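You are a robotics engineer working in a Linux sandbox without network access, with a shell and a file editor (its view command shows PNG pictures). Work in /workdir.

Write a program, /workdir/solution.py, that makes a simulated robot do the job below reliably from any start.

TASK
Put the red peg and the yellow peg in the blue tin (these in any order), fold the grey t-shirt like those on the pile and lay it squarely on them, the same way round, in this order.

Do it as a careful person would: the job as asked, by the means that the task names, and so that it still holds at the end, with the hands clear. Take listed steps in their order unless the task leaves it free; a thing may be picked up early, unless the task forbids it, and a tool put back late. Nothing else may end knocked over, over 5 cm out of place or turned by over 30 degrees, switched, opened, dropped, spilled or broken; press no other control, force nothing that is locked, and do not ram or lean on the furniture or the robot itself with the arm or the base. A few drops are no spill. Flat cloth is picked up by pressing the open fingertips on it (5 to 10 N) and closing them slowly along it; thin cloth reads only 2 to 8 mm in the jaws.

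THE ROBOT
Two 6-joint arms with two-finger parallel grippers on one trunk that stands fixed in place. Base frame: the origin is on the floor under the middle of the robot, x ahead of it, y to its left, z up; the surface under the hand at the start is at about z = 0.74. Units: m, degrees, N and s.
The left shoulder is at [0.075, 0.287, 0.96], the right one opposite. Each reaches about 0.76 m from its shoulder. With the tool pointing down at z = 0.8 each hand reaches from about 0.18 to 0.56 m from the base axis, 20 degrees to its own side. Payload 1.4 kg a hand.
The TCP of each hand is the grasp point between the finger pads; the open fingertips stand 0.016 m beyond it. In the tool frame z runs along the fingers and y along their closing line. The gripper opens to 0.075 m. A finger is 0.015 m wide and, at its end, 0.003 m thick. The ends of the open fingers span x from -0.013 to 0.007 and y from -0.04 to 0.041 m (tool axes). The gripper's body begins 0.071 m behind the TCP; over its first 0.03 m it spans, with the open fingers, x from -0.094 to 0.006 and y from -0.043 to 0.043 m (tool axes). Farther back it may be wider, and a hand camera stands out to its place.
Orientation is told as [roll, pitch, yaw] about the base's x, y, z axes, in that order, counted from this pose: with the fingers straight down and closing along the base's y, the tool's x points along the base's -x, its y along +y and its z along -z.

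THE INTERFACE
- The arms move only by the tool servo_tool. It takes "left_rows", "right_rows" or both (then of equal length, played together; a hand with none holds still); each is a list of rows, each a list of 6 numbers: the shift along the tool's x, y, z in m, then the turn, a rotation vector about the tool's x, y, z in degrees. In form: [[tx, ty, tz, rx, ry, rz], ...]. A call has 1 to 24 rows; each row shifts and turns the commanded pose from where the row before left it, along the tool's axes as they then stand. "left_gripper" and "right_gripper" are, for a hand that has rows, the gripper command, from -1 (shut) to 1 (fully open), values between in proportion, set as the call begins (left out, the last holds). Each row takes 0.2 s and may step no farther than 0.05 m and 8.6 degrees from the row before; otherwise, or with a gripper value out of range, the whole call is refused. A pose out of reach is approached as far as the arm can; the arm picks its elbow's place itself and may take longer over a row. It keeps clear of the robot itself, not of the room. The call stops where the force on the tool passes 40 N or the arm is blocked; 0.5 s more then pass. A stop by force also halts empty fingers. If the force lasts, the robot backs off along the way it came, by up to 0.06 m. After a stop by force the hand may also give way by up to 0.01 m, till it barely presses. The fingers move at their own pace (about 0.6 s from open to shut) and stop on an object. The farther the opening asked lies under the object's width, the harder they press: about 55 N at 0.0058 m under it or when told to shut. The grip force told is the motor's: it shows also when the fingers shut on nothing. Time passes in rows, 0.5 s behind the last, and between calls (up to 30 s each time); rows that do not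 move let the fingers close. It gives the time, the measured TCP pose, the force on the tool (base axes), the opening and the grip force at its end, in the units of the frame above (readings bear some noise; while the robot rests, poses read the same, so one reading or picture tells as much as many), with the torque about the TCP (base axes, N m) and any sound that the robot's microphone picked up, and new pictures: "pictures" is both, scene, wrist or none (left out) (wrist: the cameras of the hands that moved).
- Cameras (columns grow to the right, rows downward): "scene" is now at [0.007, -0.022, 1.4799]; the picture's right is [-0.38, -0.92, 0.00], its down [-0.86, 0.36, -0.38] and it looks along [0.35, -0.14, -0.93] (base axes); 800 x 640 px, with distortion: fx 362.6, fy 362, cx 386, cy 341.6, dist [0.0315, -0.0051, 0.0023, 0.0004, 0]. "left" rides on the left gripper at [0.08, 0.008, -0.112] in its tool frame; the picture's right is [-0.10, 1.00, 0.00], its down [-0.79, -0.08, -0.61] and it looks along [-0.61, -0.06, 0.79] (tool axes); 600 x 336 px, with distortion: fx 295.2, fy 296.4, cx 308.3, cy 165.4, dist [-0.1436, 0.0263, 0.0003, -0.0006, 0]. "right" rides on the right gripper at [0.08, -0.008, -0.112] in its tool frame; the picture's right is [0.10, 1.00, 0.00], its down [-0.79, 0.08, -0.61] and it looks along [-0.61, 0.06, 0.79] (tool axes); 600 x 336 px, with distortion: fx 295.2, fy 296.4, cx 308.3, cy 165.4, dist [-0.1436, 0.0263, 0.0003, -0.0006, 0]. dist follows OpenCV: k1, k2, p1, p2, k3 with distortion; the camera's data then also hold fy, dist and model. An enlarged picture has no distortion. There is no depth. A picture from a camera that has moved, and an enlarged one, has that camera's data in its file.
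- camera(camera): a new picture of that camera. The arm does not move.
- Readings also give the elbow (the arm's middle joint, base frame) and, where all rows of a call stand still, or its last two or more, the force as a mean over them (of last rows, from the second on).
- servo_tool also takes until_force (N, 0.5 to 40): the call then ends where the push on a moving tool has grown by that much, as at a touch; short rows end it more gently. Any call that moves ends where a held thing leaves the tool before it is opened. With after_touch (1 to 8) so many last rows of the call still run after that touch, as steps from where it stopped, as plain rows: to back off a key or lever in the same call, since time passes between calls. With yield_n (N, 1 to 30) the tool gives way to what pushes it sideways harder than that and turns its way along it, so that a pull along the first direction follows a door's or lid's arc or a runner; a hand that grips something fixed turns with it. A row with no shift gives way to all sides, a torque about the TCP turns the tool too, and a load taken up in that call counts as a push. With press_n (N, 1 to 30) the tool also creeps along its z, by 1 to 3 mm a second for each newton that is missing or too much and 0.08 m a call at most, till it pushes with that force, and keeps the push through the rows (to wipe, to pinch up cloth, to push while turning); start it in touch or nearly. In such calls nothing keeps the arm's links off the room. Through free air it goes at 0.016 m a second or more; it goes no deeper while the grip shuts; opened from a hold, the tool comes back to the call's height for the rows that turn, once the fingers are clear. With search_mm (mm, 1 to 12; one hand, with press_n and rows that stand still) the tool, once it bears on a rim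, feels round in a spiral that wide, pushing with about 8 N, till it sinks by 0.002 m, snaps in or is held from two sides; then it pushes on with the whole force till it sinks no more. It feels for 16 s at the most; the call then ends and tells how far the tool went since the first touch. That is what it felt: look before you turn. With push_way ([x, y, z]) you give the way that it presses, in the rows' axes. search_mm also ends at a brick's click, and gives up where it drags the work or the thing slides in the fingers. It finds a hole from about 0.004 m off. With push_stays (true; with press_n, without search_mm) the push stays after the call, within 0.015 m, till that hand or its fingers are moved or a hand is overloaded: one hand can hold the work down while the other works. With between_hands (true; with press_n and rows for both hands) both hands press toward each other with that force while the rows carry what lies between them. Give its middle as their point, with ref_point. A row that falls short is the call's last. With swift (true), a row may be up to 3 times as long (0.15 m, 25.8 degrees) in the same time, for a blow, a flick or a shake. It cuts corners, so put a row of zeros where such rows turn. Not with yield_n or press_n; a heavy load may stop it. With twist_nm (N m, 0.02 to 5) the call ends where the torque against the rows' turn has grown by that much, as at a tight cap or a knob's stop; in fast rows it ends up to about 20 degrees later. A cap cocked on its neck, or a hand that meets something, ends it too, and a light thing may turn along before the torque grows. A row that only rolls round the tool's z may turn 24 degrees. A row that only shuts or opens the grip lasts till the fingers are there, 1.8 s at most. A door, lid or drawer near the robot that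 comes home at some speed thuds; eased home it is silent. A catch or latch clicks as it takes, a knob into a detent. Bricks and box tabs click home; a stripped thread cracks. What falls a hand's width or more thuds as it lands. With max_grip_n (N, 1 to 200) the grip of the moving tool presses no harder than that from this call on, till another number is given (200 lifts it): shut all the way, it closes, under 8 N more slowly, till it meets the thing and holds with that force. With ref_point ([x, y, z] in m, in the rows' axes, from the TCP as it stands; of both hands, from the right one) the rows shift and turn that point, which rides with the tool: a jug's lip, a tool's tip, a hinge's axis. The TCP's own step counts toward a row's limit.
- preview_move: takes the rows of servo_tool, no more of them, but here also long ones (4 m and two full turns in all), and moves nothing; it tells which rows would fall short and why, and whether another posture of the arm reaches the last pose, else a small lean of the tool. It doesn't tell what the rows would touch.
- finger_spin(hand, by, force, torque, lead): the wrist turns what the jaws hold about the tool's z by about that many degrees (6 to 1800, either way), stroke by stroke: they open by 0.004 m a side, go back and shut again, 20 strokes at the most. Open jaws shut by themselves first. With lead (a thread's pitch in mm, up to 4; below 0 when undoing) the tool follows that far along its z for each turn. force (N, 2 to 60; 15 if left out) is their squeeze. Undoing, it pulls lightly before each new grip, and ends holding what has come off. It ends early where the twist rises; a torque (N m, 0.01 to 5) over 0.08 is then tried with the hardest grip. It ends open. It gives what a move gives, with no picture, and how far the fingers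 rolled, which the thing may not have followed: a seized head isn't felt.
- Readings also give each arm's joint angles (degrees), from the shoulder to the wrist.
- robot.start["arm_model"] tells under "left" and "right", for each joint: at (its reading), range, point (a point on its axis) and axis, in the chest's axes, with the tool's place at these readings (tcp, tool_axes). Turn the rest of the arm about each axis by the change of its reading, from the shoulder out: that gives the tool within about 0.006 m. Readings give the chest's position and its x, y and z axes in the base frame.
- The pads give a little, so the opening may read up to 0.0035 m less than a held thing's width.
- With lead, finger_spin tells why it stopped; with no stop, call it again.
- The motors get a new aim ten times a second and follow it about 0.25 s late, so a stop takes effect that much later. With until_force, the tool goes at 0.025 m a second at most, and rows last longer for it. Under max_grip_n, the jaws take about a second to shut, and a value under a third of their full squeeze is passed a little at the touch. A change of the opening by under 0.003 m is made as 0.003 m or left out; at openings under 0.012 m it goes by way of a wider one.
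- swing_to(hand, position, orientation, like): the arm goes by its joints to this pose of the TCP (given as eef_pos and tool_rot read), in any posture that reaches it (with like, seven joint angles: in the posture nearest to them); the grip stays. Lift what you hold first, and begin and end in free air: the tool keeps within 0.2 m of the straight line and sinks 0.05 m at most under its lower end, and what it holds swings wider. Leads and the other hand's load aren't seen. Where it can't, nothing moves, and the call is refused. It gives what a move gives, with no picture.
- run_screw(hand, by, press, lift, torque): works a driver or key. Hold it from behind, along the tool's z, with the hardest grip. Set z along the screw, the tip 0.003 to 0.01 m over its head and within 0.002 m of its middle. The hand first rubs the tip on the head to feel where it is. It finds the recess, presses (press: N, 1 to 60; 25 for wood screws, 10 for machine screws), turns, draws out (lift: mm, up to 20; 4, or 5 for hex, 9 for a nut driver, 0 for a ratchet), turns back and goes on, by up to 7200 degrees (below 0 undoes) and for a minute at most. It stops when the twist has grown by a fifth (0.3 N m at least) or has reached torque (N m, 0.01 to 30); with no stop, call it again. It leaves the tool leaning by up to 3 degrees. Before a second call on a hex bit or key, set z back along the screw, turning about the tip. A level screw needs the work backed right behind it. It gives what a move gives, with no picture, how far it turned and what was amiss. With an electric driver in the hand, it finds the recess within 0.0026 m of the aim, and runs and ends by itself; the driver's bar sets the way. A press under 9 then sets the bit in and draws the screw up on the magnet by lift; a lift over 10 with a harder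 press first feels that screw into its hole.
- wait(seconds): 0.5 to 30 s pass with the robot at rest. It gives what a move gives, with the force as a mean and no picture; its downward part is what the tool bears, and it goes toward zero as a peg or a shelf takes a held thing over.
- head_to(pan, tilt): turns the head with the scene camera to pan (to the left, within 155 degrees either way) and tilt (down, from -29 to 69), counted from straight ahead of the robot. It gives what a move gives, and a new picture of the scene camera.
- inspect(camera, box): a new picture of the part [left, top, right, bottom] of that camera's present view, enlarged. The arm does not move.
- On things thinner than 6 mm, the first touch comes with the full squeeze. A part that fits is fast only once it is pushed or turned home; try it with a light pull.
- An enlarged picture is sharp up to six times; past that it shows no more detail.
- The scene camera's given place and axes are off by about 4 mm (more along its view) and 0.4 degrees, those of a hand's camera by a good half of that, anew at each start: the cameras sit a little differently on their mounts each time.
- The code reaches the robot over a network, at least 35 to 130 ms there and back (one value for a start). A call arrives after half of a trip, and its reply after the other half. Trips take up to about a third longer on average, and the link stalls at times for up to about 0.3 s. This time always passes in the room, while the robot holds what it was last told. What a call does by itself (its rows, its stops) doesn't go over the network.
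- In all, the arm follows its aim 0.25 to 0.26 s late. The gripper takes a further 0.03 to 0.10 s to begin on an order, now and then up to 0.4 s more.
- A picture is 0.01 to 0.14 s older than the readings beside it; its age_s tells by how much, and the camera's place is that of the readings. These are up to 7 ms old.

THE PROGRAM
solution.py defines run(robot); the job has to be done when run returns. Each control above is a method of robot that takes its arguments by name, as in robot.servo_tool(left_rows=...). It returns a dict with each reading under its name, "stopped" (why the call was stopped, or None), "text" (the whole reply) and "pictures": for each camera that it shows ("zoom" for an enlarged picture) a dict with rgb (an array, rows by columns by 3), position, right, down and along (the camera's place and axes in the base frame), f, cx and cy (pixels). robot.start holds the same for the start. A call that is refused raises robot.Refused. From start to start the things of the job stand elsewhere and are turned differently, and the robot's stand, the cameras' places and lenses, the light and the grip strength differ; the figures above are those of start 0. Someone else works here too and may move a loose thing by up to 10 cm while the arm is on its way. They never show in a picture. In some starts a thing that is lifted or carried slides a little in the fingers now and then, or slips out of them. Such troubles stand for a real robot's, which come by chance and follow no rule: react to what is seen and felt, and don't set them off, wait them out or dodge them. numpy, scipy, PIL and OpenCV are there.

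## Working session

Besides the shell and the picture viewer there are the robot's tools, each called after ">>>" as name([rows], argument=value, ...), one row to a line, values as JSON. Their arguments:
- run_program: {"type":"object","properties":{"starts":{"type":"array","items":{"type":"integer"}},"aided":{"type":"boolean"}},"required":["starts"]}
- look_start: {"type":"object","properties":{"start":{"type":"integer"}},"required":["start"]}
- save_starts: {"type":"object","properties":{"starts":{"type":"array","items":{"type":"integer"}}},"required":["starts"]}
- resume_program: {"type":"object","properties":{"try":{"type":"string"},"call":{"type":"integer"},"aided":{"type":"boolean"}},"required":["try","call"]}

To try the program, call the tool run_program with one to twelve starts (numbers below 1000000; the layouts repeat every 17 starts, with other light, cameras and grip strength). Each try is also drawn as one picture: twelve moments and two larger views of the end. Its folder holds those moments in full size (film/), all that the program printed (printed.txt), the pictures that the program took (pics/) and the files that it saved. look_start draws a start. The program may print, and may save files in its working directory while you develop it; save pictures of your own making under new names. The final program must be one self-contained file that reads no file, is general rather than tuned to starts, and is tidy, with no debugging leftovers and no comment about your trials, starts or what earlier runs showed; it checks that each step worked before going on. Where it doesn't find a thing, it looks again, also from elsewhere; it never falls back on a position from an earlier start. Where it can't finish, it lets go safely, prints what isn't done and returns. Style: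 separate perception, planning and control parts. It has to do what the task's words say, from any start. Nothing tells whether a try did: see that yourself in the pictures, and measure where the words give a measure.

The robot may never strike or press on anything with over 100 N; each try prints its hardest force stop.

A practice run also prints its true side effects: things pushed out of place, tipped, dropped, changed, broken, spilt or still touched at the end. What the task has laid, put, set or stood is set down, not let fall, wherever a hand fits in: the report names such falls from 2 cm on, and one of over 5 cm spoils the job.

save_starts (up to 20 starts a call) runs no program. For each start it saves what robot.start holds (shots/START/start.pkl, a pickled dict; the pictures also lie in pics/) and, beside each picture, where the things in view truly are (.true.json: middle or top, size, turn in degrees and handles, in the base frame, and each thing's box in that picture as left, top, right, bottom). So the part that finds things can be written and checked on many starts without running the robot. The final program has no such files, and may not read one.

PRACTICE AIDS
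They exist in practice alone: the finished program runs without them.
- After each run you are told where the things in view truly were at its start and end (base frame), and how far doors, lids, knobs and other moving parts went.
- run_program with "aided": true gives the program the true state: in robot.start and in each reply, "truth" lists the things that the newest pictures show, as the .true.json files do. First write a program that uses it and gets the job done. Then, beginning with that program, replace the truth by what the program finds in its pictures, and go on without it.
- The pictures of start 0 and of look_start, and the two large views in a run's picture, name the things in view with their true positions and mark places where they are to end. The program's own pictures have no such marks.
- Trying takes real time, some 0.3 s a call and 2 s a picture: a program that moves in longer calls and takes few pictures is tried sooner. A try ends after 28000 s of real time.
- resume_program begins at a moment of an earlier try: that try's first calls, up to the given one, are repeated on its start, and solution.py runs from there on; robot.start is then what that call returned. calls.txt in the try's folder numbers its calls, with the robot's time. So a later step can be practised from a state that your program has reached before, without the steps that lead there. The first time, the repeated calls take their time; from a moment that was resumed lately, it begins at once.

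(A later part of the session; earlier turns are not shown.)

View /workdir/tmp/ends065.png

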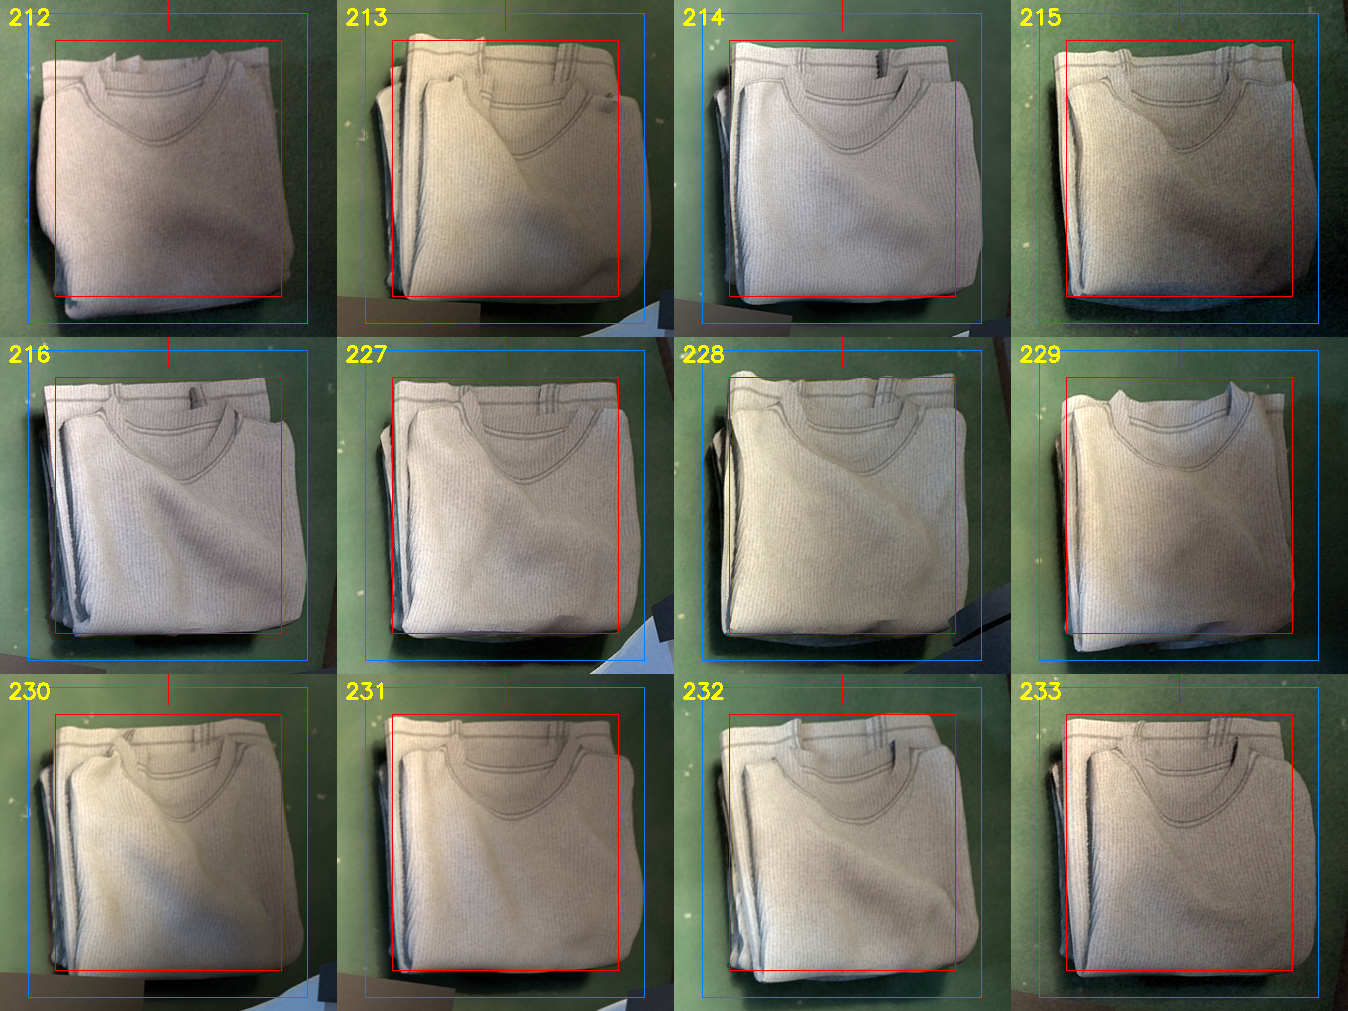

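```bash
cd /workdir && wc -l src/*.py && cat src/3_plan.py
```

```text
  194 src/1_base.py
  563 src/2_see.py
  559 src/3_plan.py
  203 src/4_act.py
  349 src/5_job.py
 1868 total
# ======================================================================================
# Planning
# ======================================================================================

UPPER_ARM, FOREARM, ELBOW_OFFSET = 0.264, 0.2522, 13.8
WRIST_LINK, WRIST_TO_TCP = 0.074, np.array([0.044, 0, 0.1663])
# The outermost points of a hand in its tool frame: its camera, then its body's corners.
HAND_CORNERS = np.array([(x, side * y, z) for x, y, z in
                         ((0.097, 0.01, -0.128), (-0.092, 0.061, -0.061), (0.005, 0.061, -0.059))
                         for side in (-1, 1)])
HAND_CAMERA, CAMERA_RADIUS = np.array([0.08, 0, -0.112]), 0.035
WRIST_ROOM = 0.145          # between a wrist and the other arm
TRAVEL_HEIGHT = 0.85
GOOD_MARGIN = 10


def azimuth(hand, point):
    return heading(np.asarray(point)[:2] - SHOULDER[hand][:2])


def sag(hand, tip):
    """How far a stretched arm hangs below its readings."""
    return np.array([0, 0, -0.03 * max(0.0, distance(tip, SHOULDER[hand]) - 0.3)])


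def grid(*ranges):
    return [values.ravel() for values in np.meshgrid(*ranges, indexing="ij")]


def reach_margin(hand, tcp, axes):
    """The degrees left to the nearest joint stop; 1.7 mm left to full stretch count as one."""
    wrist = tcp - axes @ WRIST_TO_TCP - SHOULDER[hand]
    radius = np.linalg.norm(wrist[..., :2], axis=-1)
    outward = at_height(wrist[..., :2] / radius[..., None], 0)
    fingers, back = axes[..., 2], -axes[..., 0]
    pitch = np.arctan2(-(fingers * outward).sum(-1), -fingers[..., 2])
    sideways = np.arcsin(np.clip(np.cross(outward, fingers)[..., 2], -1, 1))
    ahead = np.cos(pitch)[..., None] * outward - np.sin(pitch)[..., None] * [0, 0, 1]
    roll = np.arctan2((back * np.cross(ahead, fingers)).sum(-1), (back * ahead).sum(-1))
    out, up = radius + WRIST_LINK * np.sin(pitch) - 0.02, wrist[..., 2] + WRIST_LINK * np.cos(pitch)
    span = np.hypot(out, up)

    def angle_between(a, b, opposite):
        return np.arccos(np.clip((a * a + b * b - opposite ** 2) / (2 * a * b), -1, 1))

    shoulder = np.degrees(np.arctan2(out, up) - angle_between(UPPER_ARM, span, FOREARM))
    elbow = 180 - np.degrees(angle_between(UPPER_ARM, FOREARM, span)) + ELBOW_OFFSET
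    bend = 180 + np.degrees(pitch) - shoulder - elbow
    return np.min([600 * (UPPER_ARM + FOREARM - span), 175 - elbow, 88 - np.abs(bend),
                   88 - np.abs(np.degrees(sideways)), 118 - np.abs(np.degrees(roll))], axis=0)


def hand_corners(tcp, axes):
    return tcp[..., None, :] + np.einsum("...ij,kj->...ki", axes, HAND_CORNERS)


def plate_clearance(tcp, axes):
    x, y, z = np.moveaxis(hand_corners(tcp, axes), -1, 0)
    return np.max([x - PLATE_FRONT, z - PLATE_TOP, np.abs(y) - PLATE_HALF_WIDTH], axis=0).min(axis=-1)


def table_clearance(tcp, axes):
    camera = (tcp + axes @ HAND_CAMERA)[..., 2] - CAMERA_RADIUS
    return np.minimum(camera, hand_corners(tcp, axes)[..., 2].min(axis=-1) - 0.012) - TABLE


def shortfall(hand, tcp, axes, margin=GOOD_MARGIN):
    """By how much poses miss being well within reach and clear all round; zero if they don't."""
    clearance = np.minimum(plate_clearance(tcp, axes) - 0.014, table_clearance(tcp, axes))
    return 1.5 * np.maximum(0, margin - reach_margin(hand, tcp, axes)) + 1000 * np.maximum(0, -clearance)


def hand_pose(hand, tip, yaw, tilt, roll=0.0, level=False, partner=None, under=None):
    """The workable pose with the fingertips at tip that is nearest to these angles.

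    With level, the roll is kept, so that both fingertips meet the cloth. With partner, the
    place of the other hand's fingertips, the hand keeps to its own half of the room between.
    With under, the pose of the other hand, the wrist keeps clear of the arm that reaches past.
    """
    tip = np.asarray(tip, float)
    turns, tilts, rolls = grid(np.arange(-45, 46, 5), np.arange(-24, 49, 2),
                               [0] if level else np.arange(-32, 33, 4))
    axes = tool_axes(yaw + turns, tilt + tilts, roll + rolls)
    tcp = tip - tip_offset(axes)
    cost = (turns / 12) ** 2 + (tilts / 12) ** 2 + (rolls / 10) ** 2 + shortfall(hand, tcp, axes)
    if partner is not None:
        across = (hand_corners(tcp, axes) - tip)[..., :2] @ direction(heading(partner[:2] - tip[:2]))
        cost += 1000 * np.maximum(0, across.max(axis=1) + 0.008 - distance(partner, tip) / 2)
    if under is not None:
        arm = Frame(SHOULDER[OTHER[hand]][:2], azimuth(OTHER[hand], under.tcp - under.axes @ WRIST_TO_TCP))
        cost += 1000 * np.maximum(0, WRIST_ROOM - SIDE[hand] * arm.to_own(tcp - axes @ WRIST_TO_TCP)[:, 1])
    return Pose(tip, axes[np.argmin(cost)])


def within_reach(hand, pose):
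    """The pose, drawn towards the shoulder and away from the plate as far as needed."""
    outward = at_height(direction(azimuth(hand, pose.tip)), 0)
    while distance(pose.tip, SHOULDER[hand]) > 0.3 and reach_margin(hand, pose.tcp + 0.01 * outward, pose.axes) < 3:
        pose = pose.shifted(-0.004 * outward)
    while plate_clearance(pose.tcp, pose.axes) < 0.01:
        pose = pose.shifted([0.003, 0, 0.002])
    return pose


def route(hand, start, goal, height=TRAVEL_HEIGHT, steps=8):
    """A way up to a free height, round the shoulder without swinging wide, and down to the goal."""
    def polar(pose):
        bearing = azimuth(hand, pose.tip)
        yaw, tilt, roll = pose.angles
        return np.array([bearing, distance(pose.tip, SHOULDER[hand]), max(pose.tip[2], height),
                         wrap(yaw - bearing), tilt, roll])

    poses, side = [], SIDE[hand]
    widest = max(side * start.tip[1], side * goal.tip[1], 0.45)
    for bearing, radius, z, yaw, tilt, roll in np.linspace(polar(start), polar(goal), steps + 1):
        outward = side * direction(bearing)[1]
        if outward > 0:
            radius = min(radius, (widest - side * SHOULDER[hand][1]) / outward)
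        tip = at_height(SHOULDER[hand][:2] + radius * direction(bearing), z)
        poses.append(within_reach(hand, Pose(tip, tool_axes(bearing + yaw, tilt, roll))))
    return poses + [goal]


# Where the arms hide nothing from the scene camera.
PARKED = {"left": Pose(np.array([0.25, 0.42, 0.985]), tool_axes(20, 10)),
          "right": Pose(np.array([0.07, -0.57, 0.965]), tool_axes(-88, 10))}


# ---------------------------------------------------------------------------- pegs

@dataclass(frozen=True)
class HeldPeg:
    """A peg's middle and its axes (along, across, up), in the tool frame."""
    middle: np.ndarray
    axes: np.ndarray

    @staticmethod
    def taken(peg, ground, pose):
        yaw = pose.angles[0]
        along = direction(yaw + wrap(peg.yaw - yaw, 180))
        lengthwise = at_height(direction(yaw), 0)
        reach = (peg.origin - pose.tcp[:2]) @ along
        middle = reach * lengthwise + [0, 0, ground + PEG_SIZE[2] / 2 - pose.tcp[2]]
        axes = np.array([lengthwise, np.cross([0, 0, 1], lengthwise), [0, 0, 1]])
        return HeldPeg(middle @ pose.axes, axes @ pose.axes)

    @property
    def corners(self):
        signs = np.transpose(grid((-1, 1), (-1, 1), (-1, 1)))
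        return self.middle + (signs * PEG_SIZE / 2) @ self.axes

    def slid(self, by):
        return HeldPeg(self.middle + by * self.axes[0], self.axes)


def plan_peg_grasp(hand, peg, ground, tin, yaw=None):
    """A grasp across the peg; the farther the tin, the flatter, and the nearer to one end.

    With yaw, the hand keeps to that way round if it can.
    """
    far = distance(tin.origin, SHOULDER[hand])
    tilt = np.interp(far, [0.5, 0.6, 0.68], [14, 27, 36])
    from_middle = np.interp(far, [0.6, 0.75], [0, 0.027])
    yaws, tilts, rolls = grid((peg.yaw, peg.yaw + 180), np.arange(0, 61, 2), np.arange(-20, 21, 4))
    axes = tool_axes(yaws, tilts, rolls)
    fingers = axes[:, :, 2]
    beyond = fingers[:, :2] * (PEG_SIZE[2] / 2 - 0.003) / -fingers[:, 2:]
    tips = at_height(peg.origin - from_middle * direction(yaws).T + beyond, ground + 0.003)
    tcp = tips - tip_offset(axes)
    wanted = azimuth(hand, peg.origin) if yaw is None else yaw
    best = np.argmin(((tilts - tilt) / 12) ** 2 + (rolls / 5) ** 2 + (wrap(yaws - wanted) / 60) ** 2
                     + shortfall(hand, tcp, axes) + shortfall(hand, tcp + [0, 0, 0.04], axes, 2))
    return Pose(tips[best], axes[best])


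def plan_peg_release(hand, tin, held, lane):
    """The pose that brings the held peg lowest and clearest into the tin, and a pose over it.

    Lane picks the tin's half. The arm keeps well short of full stretch, where it swings.
    """
    turns, tilts, nearer, aside = grid(np.arange(-45, 46, 5), np.arange(8, 65, 2),
                                       np.arange(0, 0.03, 0.004), np.arange(0, 0.017, 0.004))
    yaws = azimuth(hand, tin.origin) + turns
    axes = tool_axes(yaws, tilts)
    along, across = direction(yaws).T, direction(yaws + 90).T
    spots = tin.origin - nearer[:, None] * along + lane * aside[:, None] * across
    footprint = np.stack([spots + a * PEG_SIZE[0] / 2 * along + b * PEG_SIZE[1] / 2 * across
                          for a in (-1, 1) for b in (-1, 1)], axis=1)
    room = (TIN_INSIDE / 2 - np.abs(tin.to_own(footprint))).min(axis=(1, 2))

    fingers = np.transpose(grid([0.007], [-0.016, 0.016], np.arange(0.016, -0.07, -0.006)))
    tcp = at_height(spots, TIN_FLOOR) - axes @ held.middle
    points = tcp[:, None] + np.einsum("nij,kj->nki", axes, np.vstack([held.corners, fingers]))
    inside = (np.abs(tin.to_own(points)) < TIN_INSIDE / 2 - 0.002).all(axis=-1)
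    fall = np.maximum((np.where(inside, TIN_FLOOR, TIN_RIM) + 0.004 - points[..., 2]).max(axis=1),
                      TABLE + 0.011 - hand_corners(tcp, axes)[..., 2].min(axis=-1))
    rise = np.maximum(0, TIN_RIM + 0.014 - fall - points[..., 2].min(axis=1))
    tcp[:, 2] += fall
    margin = reach_margin(hand, tcp + rise[:, None] * [0, 0, 1], axes)
    best = np.argmax(1000 * (np.minimum(room, 0.013) + 0.25 * aside - 0.15 * fall - np.maximum(0, fall - 0.034))
                     - 1.5 * np.maximum(0, 6 - margin) - 0.2 * np.maximum(0, 18 - margin))
    pose, ahead = Pose(tcp[best] + tip_offset(axes[best]), axes[best]), at_height(along[best], 0)
    return pose.shifted(-0.004 * ahead), pose.shifted(0.001 * ahead).raised(rise[best])


def plan_tin_lookout(hand, tin, release):
    """A pose over the tin's near side from which the hand's camera sees the tin round the fingers."""
    yaw, tilt, _ = release.angles
    back = min(0.05 * np.tan(np.radians(min(tilt + 30, 80))), 0.125)
    return hand_pose(hand, at_height(tin.origin - back * direction(yaw), TIN_RIM + 0.035), yaw, tilt - 3)


# ---------------------------------------------------------------------------- folding

# Where the sides are pinched, in the shirt's frame (left side).
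SLEEVE_GRIP, HEM_GRIP = np.array([0.371, 0.268]), np.array([0.028, 0.173])
SIDE_OPENING, SHOULDER_OPENING, CORNER_OPENING = 0.034, 0.036, 0.055
SHOULDER_REACH = 0.6        # the x up to which the hands can take the shoulders


def plan_work_place(shirt, tin):
    """Where the shirt is to lie for folding: each hand reaches the hem's other corner squarely.

    The collar is swung to the right to keep the tin clear; the farther, the less room is asked.
    """
    right_hem = np.array([max(PLATE_FRONT + 0.07, shirt.origin[0] + 0.008), -0.138])
    swept = Box(np.array([SHIRT_LENGTH / 2 - 0.01, -0.2]), 0, np.array([SHIRT_LENGTH - 0.02, 0.4 + FOLDED_SIZE[1]]))
    for yaw in range(-3, -25, -1):
        place = Frame(right_hem - Frame(np.zeros(2), yaw).to_base(HEM_GRIP * [1, -1]), yaw)
        if signed_distance(swept.polygon, place.to_own(tin_shell(tin))).min() > 0.04 + 0.0008 * yaw:
            break
    return place


def plan_straightening(shirt):
    """Where the half-folded shirt is drawn to by its right side: away from the tin, and straight."""
    pivot = np.array([SLEEVE_GRIP[0], 0])
    return Frame(shirt.to_base(pivot - [0, 0.03]) - pivot, 0.0)


def hanging_loss(height, tautness=0.12):
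    """How much nearer than its length a dragged cloth's edge is when it is held that high."""
    length = np.sqrt(height ** 2 + 2 * tautness * height)
    return length - tautness * np.arcsinh(length / tautness)


def inward_way(pinch, polygon):
    """The way along a pinch's closing line that leads onto the cloth with that outline."""
    way = direction(pinch.angles[0] + 90)
    behind, ahead = signed_distance(polygon, [pinch.tip[:2] - 0.025 * way, pinch.tip[:2] + 0.025 * way])
    return way if ahead < behind else -way


def held_spot(frame, pinch, opening, polygon):
    """The spot that a pinch holds, in a frame: what lay under the finger farther in on the cloth."""
    return frame.to_own(pinch.tip[:2] + opening / 2 * inward_way(pinch, polygon))


def leant(pinch, inward, lean):
    """The pinch, leant on its outer finger."""
    yaw, tilt, roll = pinch.angles
    return Pose(pinch.tip, tool_axes(yaw, tilt, roll + lean * np.sign(direction(yaw + 90) @ inward)))


def hand_path(hand, tips, first, last, shares=None, under=None):
    """Poses through tips; shares tell how far the hand's angles have gone over from first to last."""
    shares = shares or np.linspace(0, 1, len(tips) + 1)[1:]
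    return [hand_pose(hand, tip, *np.add(first, share * np.subtract(last, first)), under=other)
            for tip, share, other in zip(tips, shares, under or [None] * len(tips))]


def plan_lookout(hand, pinch, height=0.04):
    """A pose over a pinch from which the hand's camera sees the spot beyond the fingertips."""
    yaw, tilt, _ = pinch.angles
    ahead = max(0, 0.025 - height * np.tan(np.radians(min(tilt + 32, 80))))
    return within_reach(hand, pinch.shifted(at_height(ahead * direction(yaw), height)))


def side_angles(angles, side, frame):
    """A hand's angles, given for a frame's left side, as they are on that side."""
    return np.multiply(angles, [SIDE[side], 1, SIDE[side]]) + [frame.yaw, 0, 0]


@dataclass(frozen=True)
class SideHold:
    """How a hand carries its part of the shirt's left side."""
    grip: np.ndarray    # where it pinches
    height: float       # while it drags the shirt
    loss: float         # how much nearer than its length the cloth then is
    tautening: float    # how far it is shifted towards the collar
    pinching: tuple     # its angles as it pinches,
    dragging: tuple     # while it drags
    laying: tuple       # and as it lays the side down
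    way_over: tuple     # (past the fold, height) in lengths of the flap, and the share of its turn


# The hem's flap is short and stiff: it is lifted till it hangs, and then lowered from above.
HEM_HOLD = SideHold(HEM_GRIP, 0.04, 0.004, 0.002, (0, -25, 0), (5, -10, 30), (5, -12, 38),
                    ((0, 1, 0.6), (0.5, 1.3, 1), (0.9, 0.75, 1), (1, 0, 1)))
SLEEVE_HOLD = SideHold(SLEEVE_GRIP, 0.115, 0.021, 0.005, (-18, 22, 0), (-5, 28, 0), (-30, 40, 0),
                       ((0, 0.87, 0.25), (0.5, 0.75, 0.5), (0.87, 0.43, 0.75), (0.985, 0.15, 1)))
SIDE_HOLDS = {side: {OTHER[side]: HEM_HOLD, side: SLEEVE_HOLD} for side in SIDE}
LAYING_HEIGHT = 0.023


def plan_side_pinches(shirt, side):
    """The pinches on a side of the shirt: the other side's hand at the hem, its own at the sleeve."""
    return {hand: hand_pose(hand, at_height(shirt.to_base(hold.grip * [1, SIDE[side]]), TABLE),
                            *side_angles(hold.pinching, side, shirt), level=True)
            for hand, hold in SIDE_HOLDS[side].items()}


def side_paths(side, tips, first, last, shares):
    """Both hands' paths along a side; the hand at the hem keeps clear of the arm that reaches past."""
    paths = {}
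    for hand in (side, OTHER[side]):
        paths[hand] = hand_path(hand, tips[hand], first[hand], last[hand], shares.get(hand), paths.get(side))
    return paths


def pinched_spots(shirt, side, pinches):
    """The spots of a side, in the shirt's frame, that these pinches take."""
    polygon = shirt.to_base(shirt_polygon({}))
    return {hand: held_spot(shirt, pinches[hand], SIDE_OPENING, polygon) + [hold.tautening, 0]
            for hand, hold in SIDE_HOLDS[side].items()}


def dragged_spots(shirt, side, spots, poses):
    """Those spots, checked by where the hands are once the cloth is taut; in doubt, the flap is short."""
    checked = {}
    for hand, hold in SIDE_HOLDS[side].items():
        (u, v), (hand_u, hand_v) = spots[hand], shirt.to_own(poses[hand].tip)
        doubt = abs(hand_v + SIDE[side] * hold.loss - v)
        checked[hand] = np.array([(u + hand_u) / 2, v - SIDE[side] * doubt])
    return checked


def plan_side_drag(shirt, place, side, pinches):
    """Lift a side and drag the shirt to its place by it."""
    sign, holds, tips = SIDE[side], SIDE_HOLDS[side], {}
    for hand, spot in pinched_spots(shirt, side, pinches).items():
        hold = holds[hand]
        start = pinches[hand].tip[:2] - sign * hanging_loss(hold.height) * shirt.axes[1]
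        end = place.to_base(spot - [0, sign * 1.3 * hold.loss])
        tips[hand] = at_height(np.linspace(start, end, 3), TABLE + hold.height)
    return side_paths(side, tips, {hand: pose.angles for hand, pose in pinches.items()},
                      {hand: side_angles(hold.dragging, side, place) for hand, hold in holds.items()}, {})


def plan_side_fold(shirt, side, spots, widths):
    """Take the held spots over, so that the side is left a little wider than widths (hem, shoulder)."""
    sign, holds, tips = SIDE[side], SIDE_HOLDS[side], {}
    for (hand, hold), width in zip(holds.items(), widths + 0.008):
        flap = sign * spots[hand][1] - width
        tips[hand] = [at_height(shirt.to_base([spots[hand][0], sign * (width - past * flap)]),
                                TABLE + max(LAYING_HEIGHT, 0.006 + up * flap)) for past, up, _ in hold.way_over]
    return side_paths(side, tips, {hand: side_angles(hold.dragging, side, shirt) for hand, hold in holds.items()},
                      {hand: side_angles(hold.laying, side, shirt) for hand, hold in holds.items()},
                      {hand: [share for _, _, share in hold.way_over] for hand, hold in holds.items()})


def plan_right_widths(left):
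    """At the hem the right side makes up for the left one; at the shoulder it keeps the collar in the middle."""
    return HALF_WIDTH + np.array([-0.3, 0.3]) * np.clip(left - HALF_WIDTH, -0.02, 0.02) - [0, 0.006]


def plan_drawing_in(poses, inward, excess):
    """Draw a laid flap farther over, by each hand as far as the fold lies too far out there."""
    paths = {}
    for hand, too_far in excess.items():
        too_far = np.clip(too_far, 0, 0.02)
        shift = at_height(2 * too_far * inward, 0)
        paths[hand] = [poses[hand].shifted(0.6 * shift).raised(too_far), poses[hand].shifted(shift)]
    return paths


def nearest_on(path, pose):
    return int(np.argmin([np.linalg.norm(waypoint.tip - pose.tip) for waypoint in path]))


def plan_laying_out(hand, lifted, outward):
    """The pose that lays cloth out flat again, which a hand has dragged that high."""
    tip = lifted.tip[:2] + hanging_loss(max(0, lifted.tip[2] - TABLE)) * outward
    return within_reach(hand, hand_pose(hand, at_height(tip, TABLE + 0.012), *lifted.angles[:2]))


def plan_pull_nearer(strip, outline):
    """The right hand's stroke, near the hem, that brings the shoulders within reach; None if they are."""
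    corners = shoulder_corners(strip, outline)
    shift = max(np.mean([corner[0] for corner in corners.values()]) - SHOULDER_REACH,
                *(distance(corner, SHOULDER[hand]) - SHOULDER_REACH - 0.03 for hand, corner in corners.items()))
    if shift < 0.015:
        return None
    shift = np.array([-shift - 0.008, 0])
    hem = strip.corner((-1, 0))
    start = hem + max(0.06, PLATE_FRONT + 0.075 - shift[0] - hem[0]) * strip.axes[0]
    end = hand_pose("right", at_height(start + shift, TABLE + 0.006), strip.yaw, -10, level=True)
    return {"right": [end.shifted(at_height(-shift, 0)), end]}


def shoulder_corners(strip, outline):
    return {hand: outline.extreme(direction(strip.yaw + 55 * side)) for hand, side in SIDE.items()}


def edge_pinch(hand, point, outward, tilt, inside=0.012, lean=7, partner=None):
    """A pinch over a thick edge: one finger on the table outside it and one on the cloth."""
    bearing = azimuth(hand, point)
    yaw = bearing + wrap(heading(outward) + 90 - bearing, 180)
    outer_finger = np.sign(direction(yaw + 90) @ outward)
    tip = at_height(point - inside * outward, TABLE + 0.008)
    return hand_pose(hand, tip, yaw, tilt, -lean * outer_finger, level=True, partner=partner)


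def plan_both_hands(frame, profile, half_span, angles):
    """Paths side by side along a frame's u. By waypoint, profile tells u, the height and how far
    the left and the right hand are shifted along v, and angles tells the left hand's."""
    paths = {hand: [] for hand in SIDE}
    for (u, height, left, right), lean in zip(profile, angles):
        tips = {"left": frame.to_base([u, left + half_span]), "right": frame.to_base([u, right - half_span])}
        for hand, path in paths.items():
            path.append(hand_pose(hand, at_height(tips[hand], TABLE + height), *side_angles(lean, hand, frame),
                                  partner=tips[OTHER[hand]]))
    return paths


class ShoulderFold:
    """Lift the shoulders, which draws the hem away from the robot, and lay them on the hem.

    The right sleeve lies uppermost and may swing open as it hangs. The right hand is drawn in
    meanwhile, so that this sleeve comes down well inside the strip. The shoulders are laid a
    little to the right, as the top layer shifts the other way when it is drawn onto the pile.
    """

    HEIGHT = 0.22
    LENGTH = 0.232                                      # from hem to fold, with the collar on the hem
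    FROM_SIDE, FROM_END = 0.025, 0.012                  # how far inside its corner a shoulder is pinched
    HANGING, LAYING = (-70, 30, 8), (-90, 25, 18)       # the left hand's angles
    TURN = (0, 0, 0.2, 0.7, 1)                          # the share of the turn between them, on the way over
    LIFT = ((-0.01, 0.05, 0, 0), (-0.005, 0.14, 0, 0), (0.01, HEIGHT, 0, 0))
    OVER = ((0.2, 0.195, -0.002, 0.03), (0.13, 0.15, -0.003, 0.036), (0.07, 0.1, -0.006, 0.019),
            (0.02, 0.05, -0.009, -0.002), (-0.006, 0.02, -0.009, -0.009))

    def __init__(self, strip, outline):
        corners = shoulder_corners(strip, outline)
        self.pinches = {hand: edge_pinch(hand, corners[hand] - self.FROM_SIDE * side * strip.axes[1],
                                         direction(strip.yaw + 17 * side), 25, self.FROM_END, 2, corners[OTHER[hand]])
                        for hand, side in SIDE.items()}
        self.lane = Frame(np.mean([pose.tip[:2] for pose in self.pinches.values()], axis=0), strip.yaw)
        held = np.array([held_spot(self.lane, pose, SHOULDER_OPENING, outline.contour)
                         for pose in self.pinches.values()])
        collar = self.lane.to_own([outline.extreme(direction(strip.yaw + 12 * side)) for side in SIDE.values()])
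        self.collar = collar.mean(axis=0) - held.mean(axis=0)
        self.half_span = distance(*held) / 2 + 0.005

    def lift(self):
        first = np.mean([(pose.angles - [self.lane.yaw, 0, 0]) * [SIDE[hand], 1, SIDE[hand]]
                         for hand, pose in self.pinches.items()], axis=0)
        return plan_both_hands(self.lane, self.LIFT, self.half_span, np.linspace(first, self.HANGING, 4)[1:])

    def hem_when_lifted(self):
        u = 0.01 + self.collar[0] - SHIRT_LENGTH + hanging_loss(self.HEIGHT, 0.06)
        return Frame(self.lane.to_base([u, 0]), self.lane.yaw)

    def over(self, hem):
        """The way over; it ends a little short, and aside so that collar and shoulders share any offset."""
        end = Frame(hem.to_base([self.collar[0] + 0.002, -np.clip(self.collar[1] / 2, -0.01, 0.01)]), hem.yaw)
        angles = [np.add(self.HANGING, share * np.subtract(self.LAYING, self.HANGING)) for share in self.TURN]
        return plan_both_hands(end, self.OVER, self.half_span, angles)


def plan_turning_stroke(bundle, goal):
    """Both hands' poses as they press near opposite corners and turn the bundle to goal."""
    turn = goal.yaw - bundle.yaw
    way = [Frame(origin, bundle.yaw + turn * share)
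           for origin, share in zip(np.linspace(bundle.origin, goal.origin, 5), np.linspace(0, 1, 5))]
    spots = np.transpose(grid((-1, 1), (-1, 1))) * (bundle.size / 2 - [0.045, 0.035])
    left = max(spots, key=lambda spot: way[2].to_base(spot)[1])
    paths = {}
    for hand, spot in (("left", left), ("right", -left)):
        yaw = azimuth(hand, way[2].to_base(spot)) - way[2].yaw
        paths[hand] = [hand_pose(hand, at_height(place.to_base(spot * spread), TABLE + 0.012), yaw + place.yaw, 10,
                                 partner=place.to_base(-spot))
                       for place, spread in zip(way, (1, 1.03, 1.04, 1.04, 1.04))]
    return paths


def plan_slide(hand, bundle, goal):
    """A stroke that takes the bundle to goal: pressed on ahead of its middle, it trails straight."""
    way = heading(goal.origin - bundle.origin)
    lever = np.clip(0.66 - distance(goal.origin, SHOULDER[hand]), 0.035, 0.065) * direction(way - goal.yaw)
    start, end = bundle.to_base(lever), goal.to_base(lever) + 0.012 * direction(way)
    yaw = azimuth(hand, end) + wrap(way + 90 - azimuth(hand, end), 180)
    yaw, tilt, _ = hand_pose(hand, at_height(end, TABLE + 0.04), yaw, 10, level=True).angles
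    return {hand: [hand_pose(hand, at_height(tip, TABLE + 0.015), yaw + turn, tilt, level=True)
                   for tip, turn in zip(np.linspace(start, end, 3), np.linspace(wrap(bundle.yaw - goal.yaw), 0, 3))]}


def plan_place_beside(pile):
    """Where the bundle's diagonal is in line with the pile's."""
    return Box(pile.to_base(FOLDED_SIZE + 0.012), pile.yaw, FOLDED_SIZE)


class DrawingOn:
    """Draw the bundle onto the pile by its near corner, and steer it so that it comes to trail square."""

    HAND = "right"
    STATIONS = ((0.21, 0.054), (0.105, 0.085), (0.035, 0.085))  # the way left, and the height over the pile
    CLIMBING_TURN = -3.5                                        # as the bundle rides up the pile's corner

    def __init__(self, bundle, outline, pile):
        outward = direction(heading(bundle.corner((-1, -1)) - bundle.origin))
        self.pinch = edge_pinch(self.HAND, outline.extreme(outward), outward, 10)
        held = held_spot(bundle, self.pinch, CORNER_OPENING, outline.contour)
        self.lever = held - bundle.to_own(outline.middle)
        self.diagonal = bundle.to_own(outline.extreme(-outward)) - held
        self.inertia = (bundle.size ** 2).sum() / 12 + self.lever @ self.lever
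        self.pull = direction(pile.yaw + heading(self.lever))
        self.goal = pile.to_base(held - [0.011 + (pile.size[0] - bundle.size[0]) / 4, 0.012])
        self.end = self.goal                                    # where the hand is sent to bring the held spot there
        self.angles = (heading(self.pull) + 90, 25, 8)
        self.wanted_yaw = pile.yaw - self.CLIMBING_TURN
        self.held = Frame(bundle.to_base(held), bundle.yaw)     # the held spot, with the bundle's yaw

    def trailed(self, way):
        """The bundle's yaw once the held spot has gone on through these places."""
        yaw = self.held.yaw
        for step in np.repeat(np.diff([self.held.origin, *way], axis=0) / 10, 10, axis=0):
            arm = Frame(np.zeros(2), yaw).to_base(self.lever)
            yaw += np.degrees((arm[0] * step[1] - arm[1] * step[0]) / self.inertia)
        return yaw

    @property
    def trailing_corner(self):
        return self.held.to_base(self.diagonal)

    def observe(self, corner):
        """Tell from the trailing corner how the bundle is turned, and how far the hand leads its readings."""
        slack = 0.005 + 0.06 * distance(self.held.origin, self.end)
        lead = np.linalg.norm(self.diagonal) - slack - distance(corner, self.held.origin)
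        self.end = self.goal - np.clip(1.2 * lead, -0.02, 0.02) * self.pull     # the lead grows on the way
        self.held = Frame(self.held.origin, heading(corner - self.held.origin) - heading(self.diagonal))

    def lift(self):
        tip = at_height(self.pinch.tip[:2] + 0.02 * self.pull, PILE_TOP + 0.022)
        return hand_path(self.HAND, [tip], self.pinch.angles, self.angles, [0.2])

    def steer(self, way_left, height):
        """On to a station, as far to one side as it takes for the bundle to arrive square."""
        lane, room = Frame(self.end, heading(self.pull)), min(0.04, 0.012 + way_left / 5)
        place = min((lane.to_base([-way_left, aside]) for aside in np.linspace(-room, room, 21)),
                    key=lambda place: abs(wrap(self.trailed([place, self.end]) - self.wanted_yaw)))
        self.held = Frame(place, self.trailed([place]))
        return hand_path(self.HAND, [at_height(place, PILE_TOP + height)], self.pinch.angles, self.angles,
                         [0.85 - 2 * way_left])

    def lay_down(self):
        tips = [at_height(self.end + ahead * self.pull, PILE_TOP + height)
                for ahead, height in ((-0.01, 0.07), (0.003, 0.02))]
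        return hand_path(self.HAND, tips, self.pinch.angles, self.angles, [0.85, 1])
```

```bash
cd /workdir && cat src/5_job.py
```

```text
# ======================================================================================
# The job
# ======================================================================================

class Job:
    """The steps of the job. Each has a test, which looks, and an action, which is done till the test is met."""

    PEG_HAND = "left"

    def __init__(self, robot):
        self.arms, self.eyes, self.refusal = Arms(robot), Eyes(robot), robot.Refused
        self.tin = None             # the inside of the tin
        self.shirt = None           # the frame at the shirt's hem, while its sides are folded
        self.folds = {}             # how wide each side that is folded in is, at hem and shoulder
        self.bundle = None          # the shirt's rectangle after that, with u towards the collar
        self.outline = None         # and its outline
        self.folded_neatly = True
        self.pile = None
        self.pile_outline = None
        self.mismatches = dict.fromkeys(SIDE, 0)    # how often running a hand's camera has not shown the outline

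    def survey(self, name, finder, place=None, radius=0.35):
        self.arms.park()
        return self.eyes.find(name, finder, place, radius)

    # ------------------------------------------------------------------------ pegs

    def locate_tin(self):
        rough = self.tin or self.survey("blue tin", find_tin)
        self.tin = self.survey("blue tin", find_tin, rough.origin, 0.22)

    def peg_is_stowed(self, colour):
        self.locate_tin()
        return peg_is_in_tin(self.eyes.close_up(self.tin.origin, 0.15), colour, self.tin)

    def stow_peg(self, colour, lane):
        self.set_peg_down(colour, self.pick_peg(colour), lane)

    def locate_peg(self, colour):
        """The peg and the height at which it lies: with an end on the tin's rim, or on the table."""
        ground = TIN_RIM - 0.012
        peg = self.eyes.glance(lambda picture: find_peg(picture, colour, ground), self.tin.origin, 0.15)
        if peg is not None and signed_distance(self.tin.polygon, peg.origin)[0] < 0.005:
            return peg, ground
        between = (self.tin.origin + [0.2, 0.1]) / 2
        return self.survey(colour + " peg", lambda picture: find_peg(picture, colour), between), TABLE

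    def pick_peg(self, colour):
        hand, arms = self.PEG_HAND, self.arms
        peg, ground = self.locate_peg(colour)
        grasp = plan_peg_grasp(hand, peg, ground, self.tin)
        for _ in range(3):
            arms.travel({hand: grasp.raised(0.045)}, height=ground + 0.07, grips={hand: 0.04})
            peg = find_peg(arms.look(hand), colour, ground)
            if peg is None:
                raise Setback("it is not under the hand")
            aimed, grasp = grasp, plan_peg_grasp(hand, peg, ground, self.tin, grasp.angles[0])
            if distance(grasp.tip, aimed.tip) < 0.025 and np.linalg.norm(aimed.turn_to(grasp)) < 25:
                break
        arms.go({hand: grasp.raised(0.02)}, rest=1)
        if ground == TABLE:
            arms.touch_down(hand, grasp, 3)
            if arms.pose(hand).tip[2] > TABLE + 0.02:
                raise Setback("a finger came down on something")
            arms.error[hand][2] += TABLE - arms.pose(hand).tip[2]
            grasp = arms.pose(hand).raised(0.004)
        arms.go({hand: grasp})
        arms.stay([hand], grips={hand: 0})
        if arms.opening(hand) < 0.005:
            raise Setback("the fingers missed it")
        return HeldPeg.taken(peg, ground, arms.pose(hand))

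    def set_peg_down(self, colour, held, lane):
        hand, arms = self.PEG_HAND, self.arms
        tin = self.tin
        for _ in range(3):
            lookout = plan_tin_lookout(hand, tin, plan_peg_release(hand, tin, held, lane)[0])
            arms.travel({hand: lookout}, height=lookout.tip[2], step=0.03)
            picture, read = arms.look(hand), arms.reading(hand)
            if arms.opening(hand) < 0.005:
                raise Setback("it slipped out of the fingers")
            slid = peg_in_hand(picture, colour, read.tcp + read.axes @ held.middle, held.axes @ read.axes.T)
            held = held.slid(slid)
            seen = tin_from_hand(picture, read.tip, tin)
            if seen is None:
                raise Setback("the tin is not ahead of the hand")
            tin, moved = seen, distance(seen.origin, tin.origin) > 0.035
            if not moved:
                break
        arms.error[hand][:2] = 0
        release, above = plan_peg_release(hand, tin, held, lane)
        arms.go({hand: above}, step=0.015)
        arms.settle({hand: above}, at_rest=True)
        arms.go({hand: release}, step=0.012)
        arms.settle({hand: release}, at_rest=True)
        arms.touch_down(hand, release.raised(-0.004), 2)
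        arms.stay([hand], grips={hand: arms.opening(hand) + 0.012})
        arms.follow({hand: [above.shifted(-0.012 * above.axes[:, 2]), lookout.raised(0.04)]}, step=0.015)

    # ------------------------------------------------------------------------ folding

    def set_hand_right(self, hand, pose, opening, outline, radius):
        """Find the hand's error by where its camera shows the outline from over the pose; return the picture too.

        An outline that fresh surveys keep confirming need match less and less well.
        """
        arms = self.arms
        for height in (0.04, 0.08):
            arms.travel({hand: plan_lookout(hand, pose, height)}, grips={hand: opening})
            picture = arms.look(hand)
            error = hand_error(picture, arms.reading(hand).tip, outline, radius, 0.55 * 0.7 ** self.mismatches[hand])
            if error is not None:
                arms.correct(hand, error)
                self.mismatches[hand] = 0
                return error, picture
        self.mismatches[hand] += 1
        raise Setback("the shirt is not where it was seen")

    def pinch_edge(self, hand, pose, opening, outline, radius, thickness):
        """Pinch till all layers are held, following the edge where it has been pushed in."""
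        arms, inward = self.arms, inward_way(pose, outline.contour)
        error, picture = self.set_hand_right(hand, pose, opening, outline, radius)
        for lean, share in ((1.5, 1), (3.5, 1), (-1, 0.9), (1.5, 0.7), (3.5, 0)):
            if picture is None:
                arms.go({hand: arms.workable(hand, plan_lookout(hand, pose))}, grips={hand: opening})
                picture = arms.look(hand)
            depth = depth_on_cloth(picture, arms.reading(hand).tip, error, pose.tip, inward)
            if depth is not None and depth < 0.005:
                pose = pose.shifted(at_height((0.01 - depth) * inward, 0))
            arms.pinch(hand, leant(pose, inward, lean), opening)
            if arms.holds(hand) and arms.opening(hand) > share * thickness:
                return
            pose, picture = pose.shifted(at_height((-0.003 if arms.holds(hand) else 0.003) * inward, 0)), None
            arms.let_go({hand: STRAIGHT_UP}, opening=0.013)
        raise Setback(f"the {hand} hand got no hold of the shirt")

    def take_hold(self, pinches, opening, outline, radius, thickness=0.0014):
        for hand, pose in pinches.items():
            self.pinch_edge(hand, pose, opening, outline, radius, thickness)

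    def carry_together(self, paths, outward, lifted_by=None, step=0.02):
        """Carry cloth with both hands; lifted_by are the paths before, if these take it over a fold.

        If one hand loses it, the other lays it out flat again; but on the latter half of the
        way over, where it falls over by itself, the other goes on alone.
        """
        arms = self.arms
        try:
            arms.carry(paths, step)
        except Slip:
            for hand in filter(arms.holds, SIDE):
                arms.let_go({OTHER[hand]: STRAIGHT_UP})
                reached = nearest_on(paths[hand], arms.pose(hand))
                if lifted_by and reached >= len(paths[hand]) // 2:
                    return arms.carry({hand: paths[hand][reached:]}, step)
                back = paths[hand][:reached][::-1] + lifted_by[hand][-1:] if lifted_by else [arms.pose(hand)]
                arms.carry({hand: back + [plan_laying_out(hand, back[-1], outward)]})
            raise

    def draw_in(self, hands, inward, excess_in, place, radius):
        """Draw a laid flap over till its fold is in line; excess_in tells from a picture how far it isn't."""
        for _ in range(2):
            excess = self.eyes.glance(excess_in, place, radius)
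            if excess is None or max(excess) < 0.004 or not all(map(self.arms.holds, hands)):
                return
            with suppress(Slip):
                self.arms.carry(plan_drawing_in(self.arms.poses(), inward, dict(zip(hands, excess))))

    def has_sides_in(self, count):
        middle = self.shirt and self.shirt.to_base([SHIRT_LENGTH / 2, 0])
        self.outline = self.survey("shirt", find_shirt, middle, 0.42)
        return folds_made(self.outline) >= count

    def fold_side(self, side, outline, place, widths):
        """Drag the shirt to place by a side, and fold that in till it is that wide at hem and shoulder."""
        arms, outward = self.arms, SIDE[side] * place.axes[1]
        middle = place.to_base([SHIRT_LENGTH / 2, 0])
        pinches = plan_side_pinches(self.shirt, side)
        self.take_hold(pinches, SIDE_OPENING, outline, 0.4)
        spots, drag = pinched_spots(self.shirt, side, pinches), plan_side_drag(self.shirt, place, side, pinches)
        self.shirt = place
        self.carry_together(drag, outward)
        seen = self.eyes.glance(lambda picture: find_lifted_shirt(picture, place, side, self.folds), middle, 0.38)
        if seen is not None:
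            self.shirt, spots = seen, dragged_spots(seen, side, spots, arms.poses())
        over = plan_side_fold(self.shirt, side, spots, widths)
        self.carry_together(over, outward, drag)

        def excess_in(picture):
            held = find_held_fold(picture, self.shirt, side, {**self.folds, side: widths})
            return None if held is None else held - widths

        self.draw_in(SIDE_HOLDS[side], -outward, excess_in, middle, 0.38)
        arms.let_go({side: at_height(-0.03 * outward, 0.003), OTHER[side]: at_height(-0.015 * outward, 0.006)})

    def fold_left_side(self):
        self.shirt, outline = self.survey("flat shirt", find_flat_shirt, self.outline.middle, 0.4)
        self.fold_side("left", outline, plan_work_place(self.shirt, self.tin), np.full(2, HALF_WIDTH))

    def fold_right_side(self):
        self.shirt, outline, self.folds["left"] = self.survey(
            "half-folded shirt", lambda picture: find_half_folded_shirt(picture, self.shirt), self.outline.middle, 0.38)
        self.fold_side("right", outline, plan_straightening(self.shirt), plan_right_widths(self.folds["left"]))

    def locate_pile(self):
        def finder(picture):
            return find_pile(picture, self.outline.middle)

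        rough = self.pile or self.survey("pile", finder)[0]
        self.pile, self.pile_outline = self.survey("pile", finder, rough.origin, 0.28)

    def locate_shirt(self, place, radius, z):
        self.outline = self.survey("shirt", lambda picture: find_shirt(picture, z, self.pile_outline), place, radius)

    def has_shoulders_over(self):
        if self.pile is None:
            self.locate_pile()
        self.locate_shirt(self.outline.middle, 0.36, TABLE + 2 * LAYER)
        done = folds_made(self.outline) == 3
        self.bundle = fit_box(self.outline, 180, FOLDED_SIZE) if done else fit_box(self.outline, 0, STRIP_SIZE)
        return done

    def fold_shoulders_over(self):
        """Fold the shoulders onto the hem; while they are out of reach, slide the strip nearer instead."""
        stroke = plan_pull_nearer(self.bundle, self.outline)
        if stroke is not None:
            return self.arms.push_along(stroke, FULL_OPENING, force=6, step=0.009)
        fold = ShoulderFold(self.bundle, self.outline)
        self.take_hold(fold.pinches, SHOULDER_OPENING, self.outline, 0.25, thickness=0.0022)
        lift, expected, away = fold.lift(), fold.hem_when_lifted(), fold.lane.axes[0]
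        for part in (slice(0, 1), slice(1, None)):      # a poor hold shows before much is lifted
            self.carry_together({hand: path[part] for hand, path in lift.items()}, away, step=0.025)
        hem = self.eyes.glance(lambda picture: find_hem(picture, expected), expected.to_base([0.05, 0]), 0.2)
        hem = hem or expected
        self.carry_together(fold.over(hem), away, lift, step=0.025)

        def excess_in(picture):
            ends = find_far_fold(picture, hem)
            return None if ends is None else ends - fold.LENGTH

        self.draw_in(SIDE, -hem.axes[0], excess_in, hem.to_base([fold.LENGTH / 2, 0]), 0.25)
        self.arms.let_go({hand: at_height(-0.04 * hem.axes[0], 0.003) for hand in SIDE})

    # ------------------------------------------------------------------------ onto the pile

    def locate_bundle(self):
        self.locate_shirt(self.bundle.origin, 0.28, TABLE + 3 * LAYER)
        self.bundle = fit_box(self.outline, self.bundle.yaw, FOLDED_SIZE)

    def lies_like_pile(self):
        self.locate_bundle()
        return abs(wrap(self.pile.yaw - self.bundle.yaw)) < 15

    def turn_round(self):
        """Turn the bundle on the table by up to a good quarter turn, with both hands pressed on it."""
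        bundle = self.bundle
        turn = wrap(self.pile.yaw - bundle.yaw)
        goal = Box(np.array([0.43, -0.06]), bundle.yaw + turn / np.ceil(abs(turn) / 110), bundle.size)
        self.bundle = Box(goal.origin, (bundle.yaw + goal.yaw) / 2, bundle.size)    # should the stroke be cut short
        self.arms.push_along(plan_turning_stroke(bundle, goal), 0.04)
        self.bundle = goal

    def lies_beside_pile(self):
        self.locate_bundle()
        if distance(self.bundle.origin, self.pile.origin) > 0.4:
            self.locate_pile()
        return distance(self.bundle.origin, plan_place_beside(self.pile).origin) < 0.03

    def slide_beside_pile(self):
        bundle, self.bundle = self.bundle, plan_place_beside(self.pile)
        self.arms.push_along(plan_slide("right", bundle, self.bundle), 0.04, force=7, step=0.009)

    def lies_on_pile(self):
        between = self.pile.to_base([0.1, 0.1])
        return self.survey("pile", lambda picture: find_overhang(picture, self.pile), between, 0.42) < 0.025

    def draw_onto_pile(self):
        self.locate_bundle()
        if self.outline.area < 0.035:
            raise Setback("the shirt no longer lies beside the pile")
        self.folded_neatly = is_neat(self.bundle, self.outline)
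        drawing = DrawingOn(self.bundle, self.outline, self.pile)
        hand, arms = drawing.HAND, self.arms
        self.take_hold({hand: drawing.pinch}, CORNER_OPENING, self.outline, 0.2, thickness=0.003)
        arms.carry({hand: drawing.lift() + drawing.steer(*drawing.STATIONS[0])}, step=0.015)
        for station in drawing.STATIONS[1:]:
            expected = drawing.trailing_corner
            corner = self.eyes.glance(lambda picture: find_trailing_corner(picture, expected, drawing.pull),
                                      expected, 0.25)
            if corner is not None:
                drawing.observe(corner)
            arms.carry({hand: drawing.steer(*station)}, step=0.015)
        arms.carry({hand: drawing.lay_down()}, step=0.015)
        arms.let_go({hand: at_height(0.017 * drawing.pull, 0.008)}, opening=0.028)

    # ------------------------------------------------------------------------ all of it

    def make_safe(self):
        """Set down what the hands hold, let go of it and park."""
        arms = self.arms
        for hand in SIDE:
            with suppress(Setback, self.refusal):
                pose = arms.pose(hand)
                if arms.holds(hand) and arms.opening(hand) < 0.024:
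                    arms.go({hand: pose.raised(min(0, TABLE + 0.02 - pose.tip[2]))}, until_force=15)
            with suppress(Setback, self.refusal):
                if arms.opening(hand) < 0.03 or pose.tip[2] < TRAVEL_HEIGHT:
                    arms.let_go({hand: STRAIGHT_UP}, opening=min(arms.opening(hand) + 0.016, FULL_OPENING))
        with suppress(Setback, self.refusal):
            arms.park()

    def attempt(self, name, is_done, action):
        """Do a step till its test is met, beginning it afresh after a setback; tell whether it got done."""
        for tries_left in range(6, -1, -1):
            try:
                if is_done():
                    return True
                if tries_left:
                    action()
            except (Setback, self.refusal) as setback:
                print(f"While trying to {name}: {setback}.")
                self.make_safe()
        return False

    def steps(self):
        """The name, the test and the action of each step."""
        def peg_step(colour, lane):
            return (f"put the {colour} peg in the tin",
                    lambda: self.peg_is_stowed(colour), lambda: self.stow_peg(colour, lane))

        return (peg_step("red", 1),
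                peg_step("yellow", -1),
                ("fold the shirt's left side in", lambda: self.has_sides_in(1), self.fold_left_side),
                ("fold its right side in", lambda: self.has_sides_in(2), self.fold_right_side),
                ("fold its shoulders over", self.has_shoulders_over, self.fold_shoulders_over),
                ("turn it round", self.lies_like_pile, self.turn_round),
                ("bring it beside the pile", self.lies_beside_pile, self.slide_beside_pile),
                ("lay it squarely on the pile", self.lies_on_pile, self.draw_onto_pile))


def run(robot):
    job = Job(robot)
    steps = job.steps()
    for index, step in enumerate(steps):
        if not job.attempt(*step):
            print(f"Not done: {'; '.join(name for name, _, _ in steps[index:])}.")
            return
    if not job.folded_neatly:
        print("Not done: the shirt lies on the pile, but it is not folded neatly.")
```

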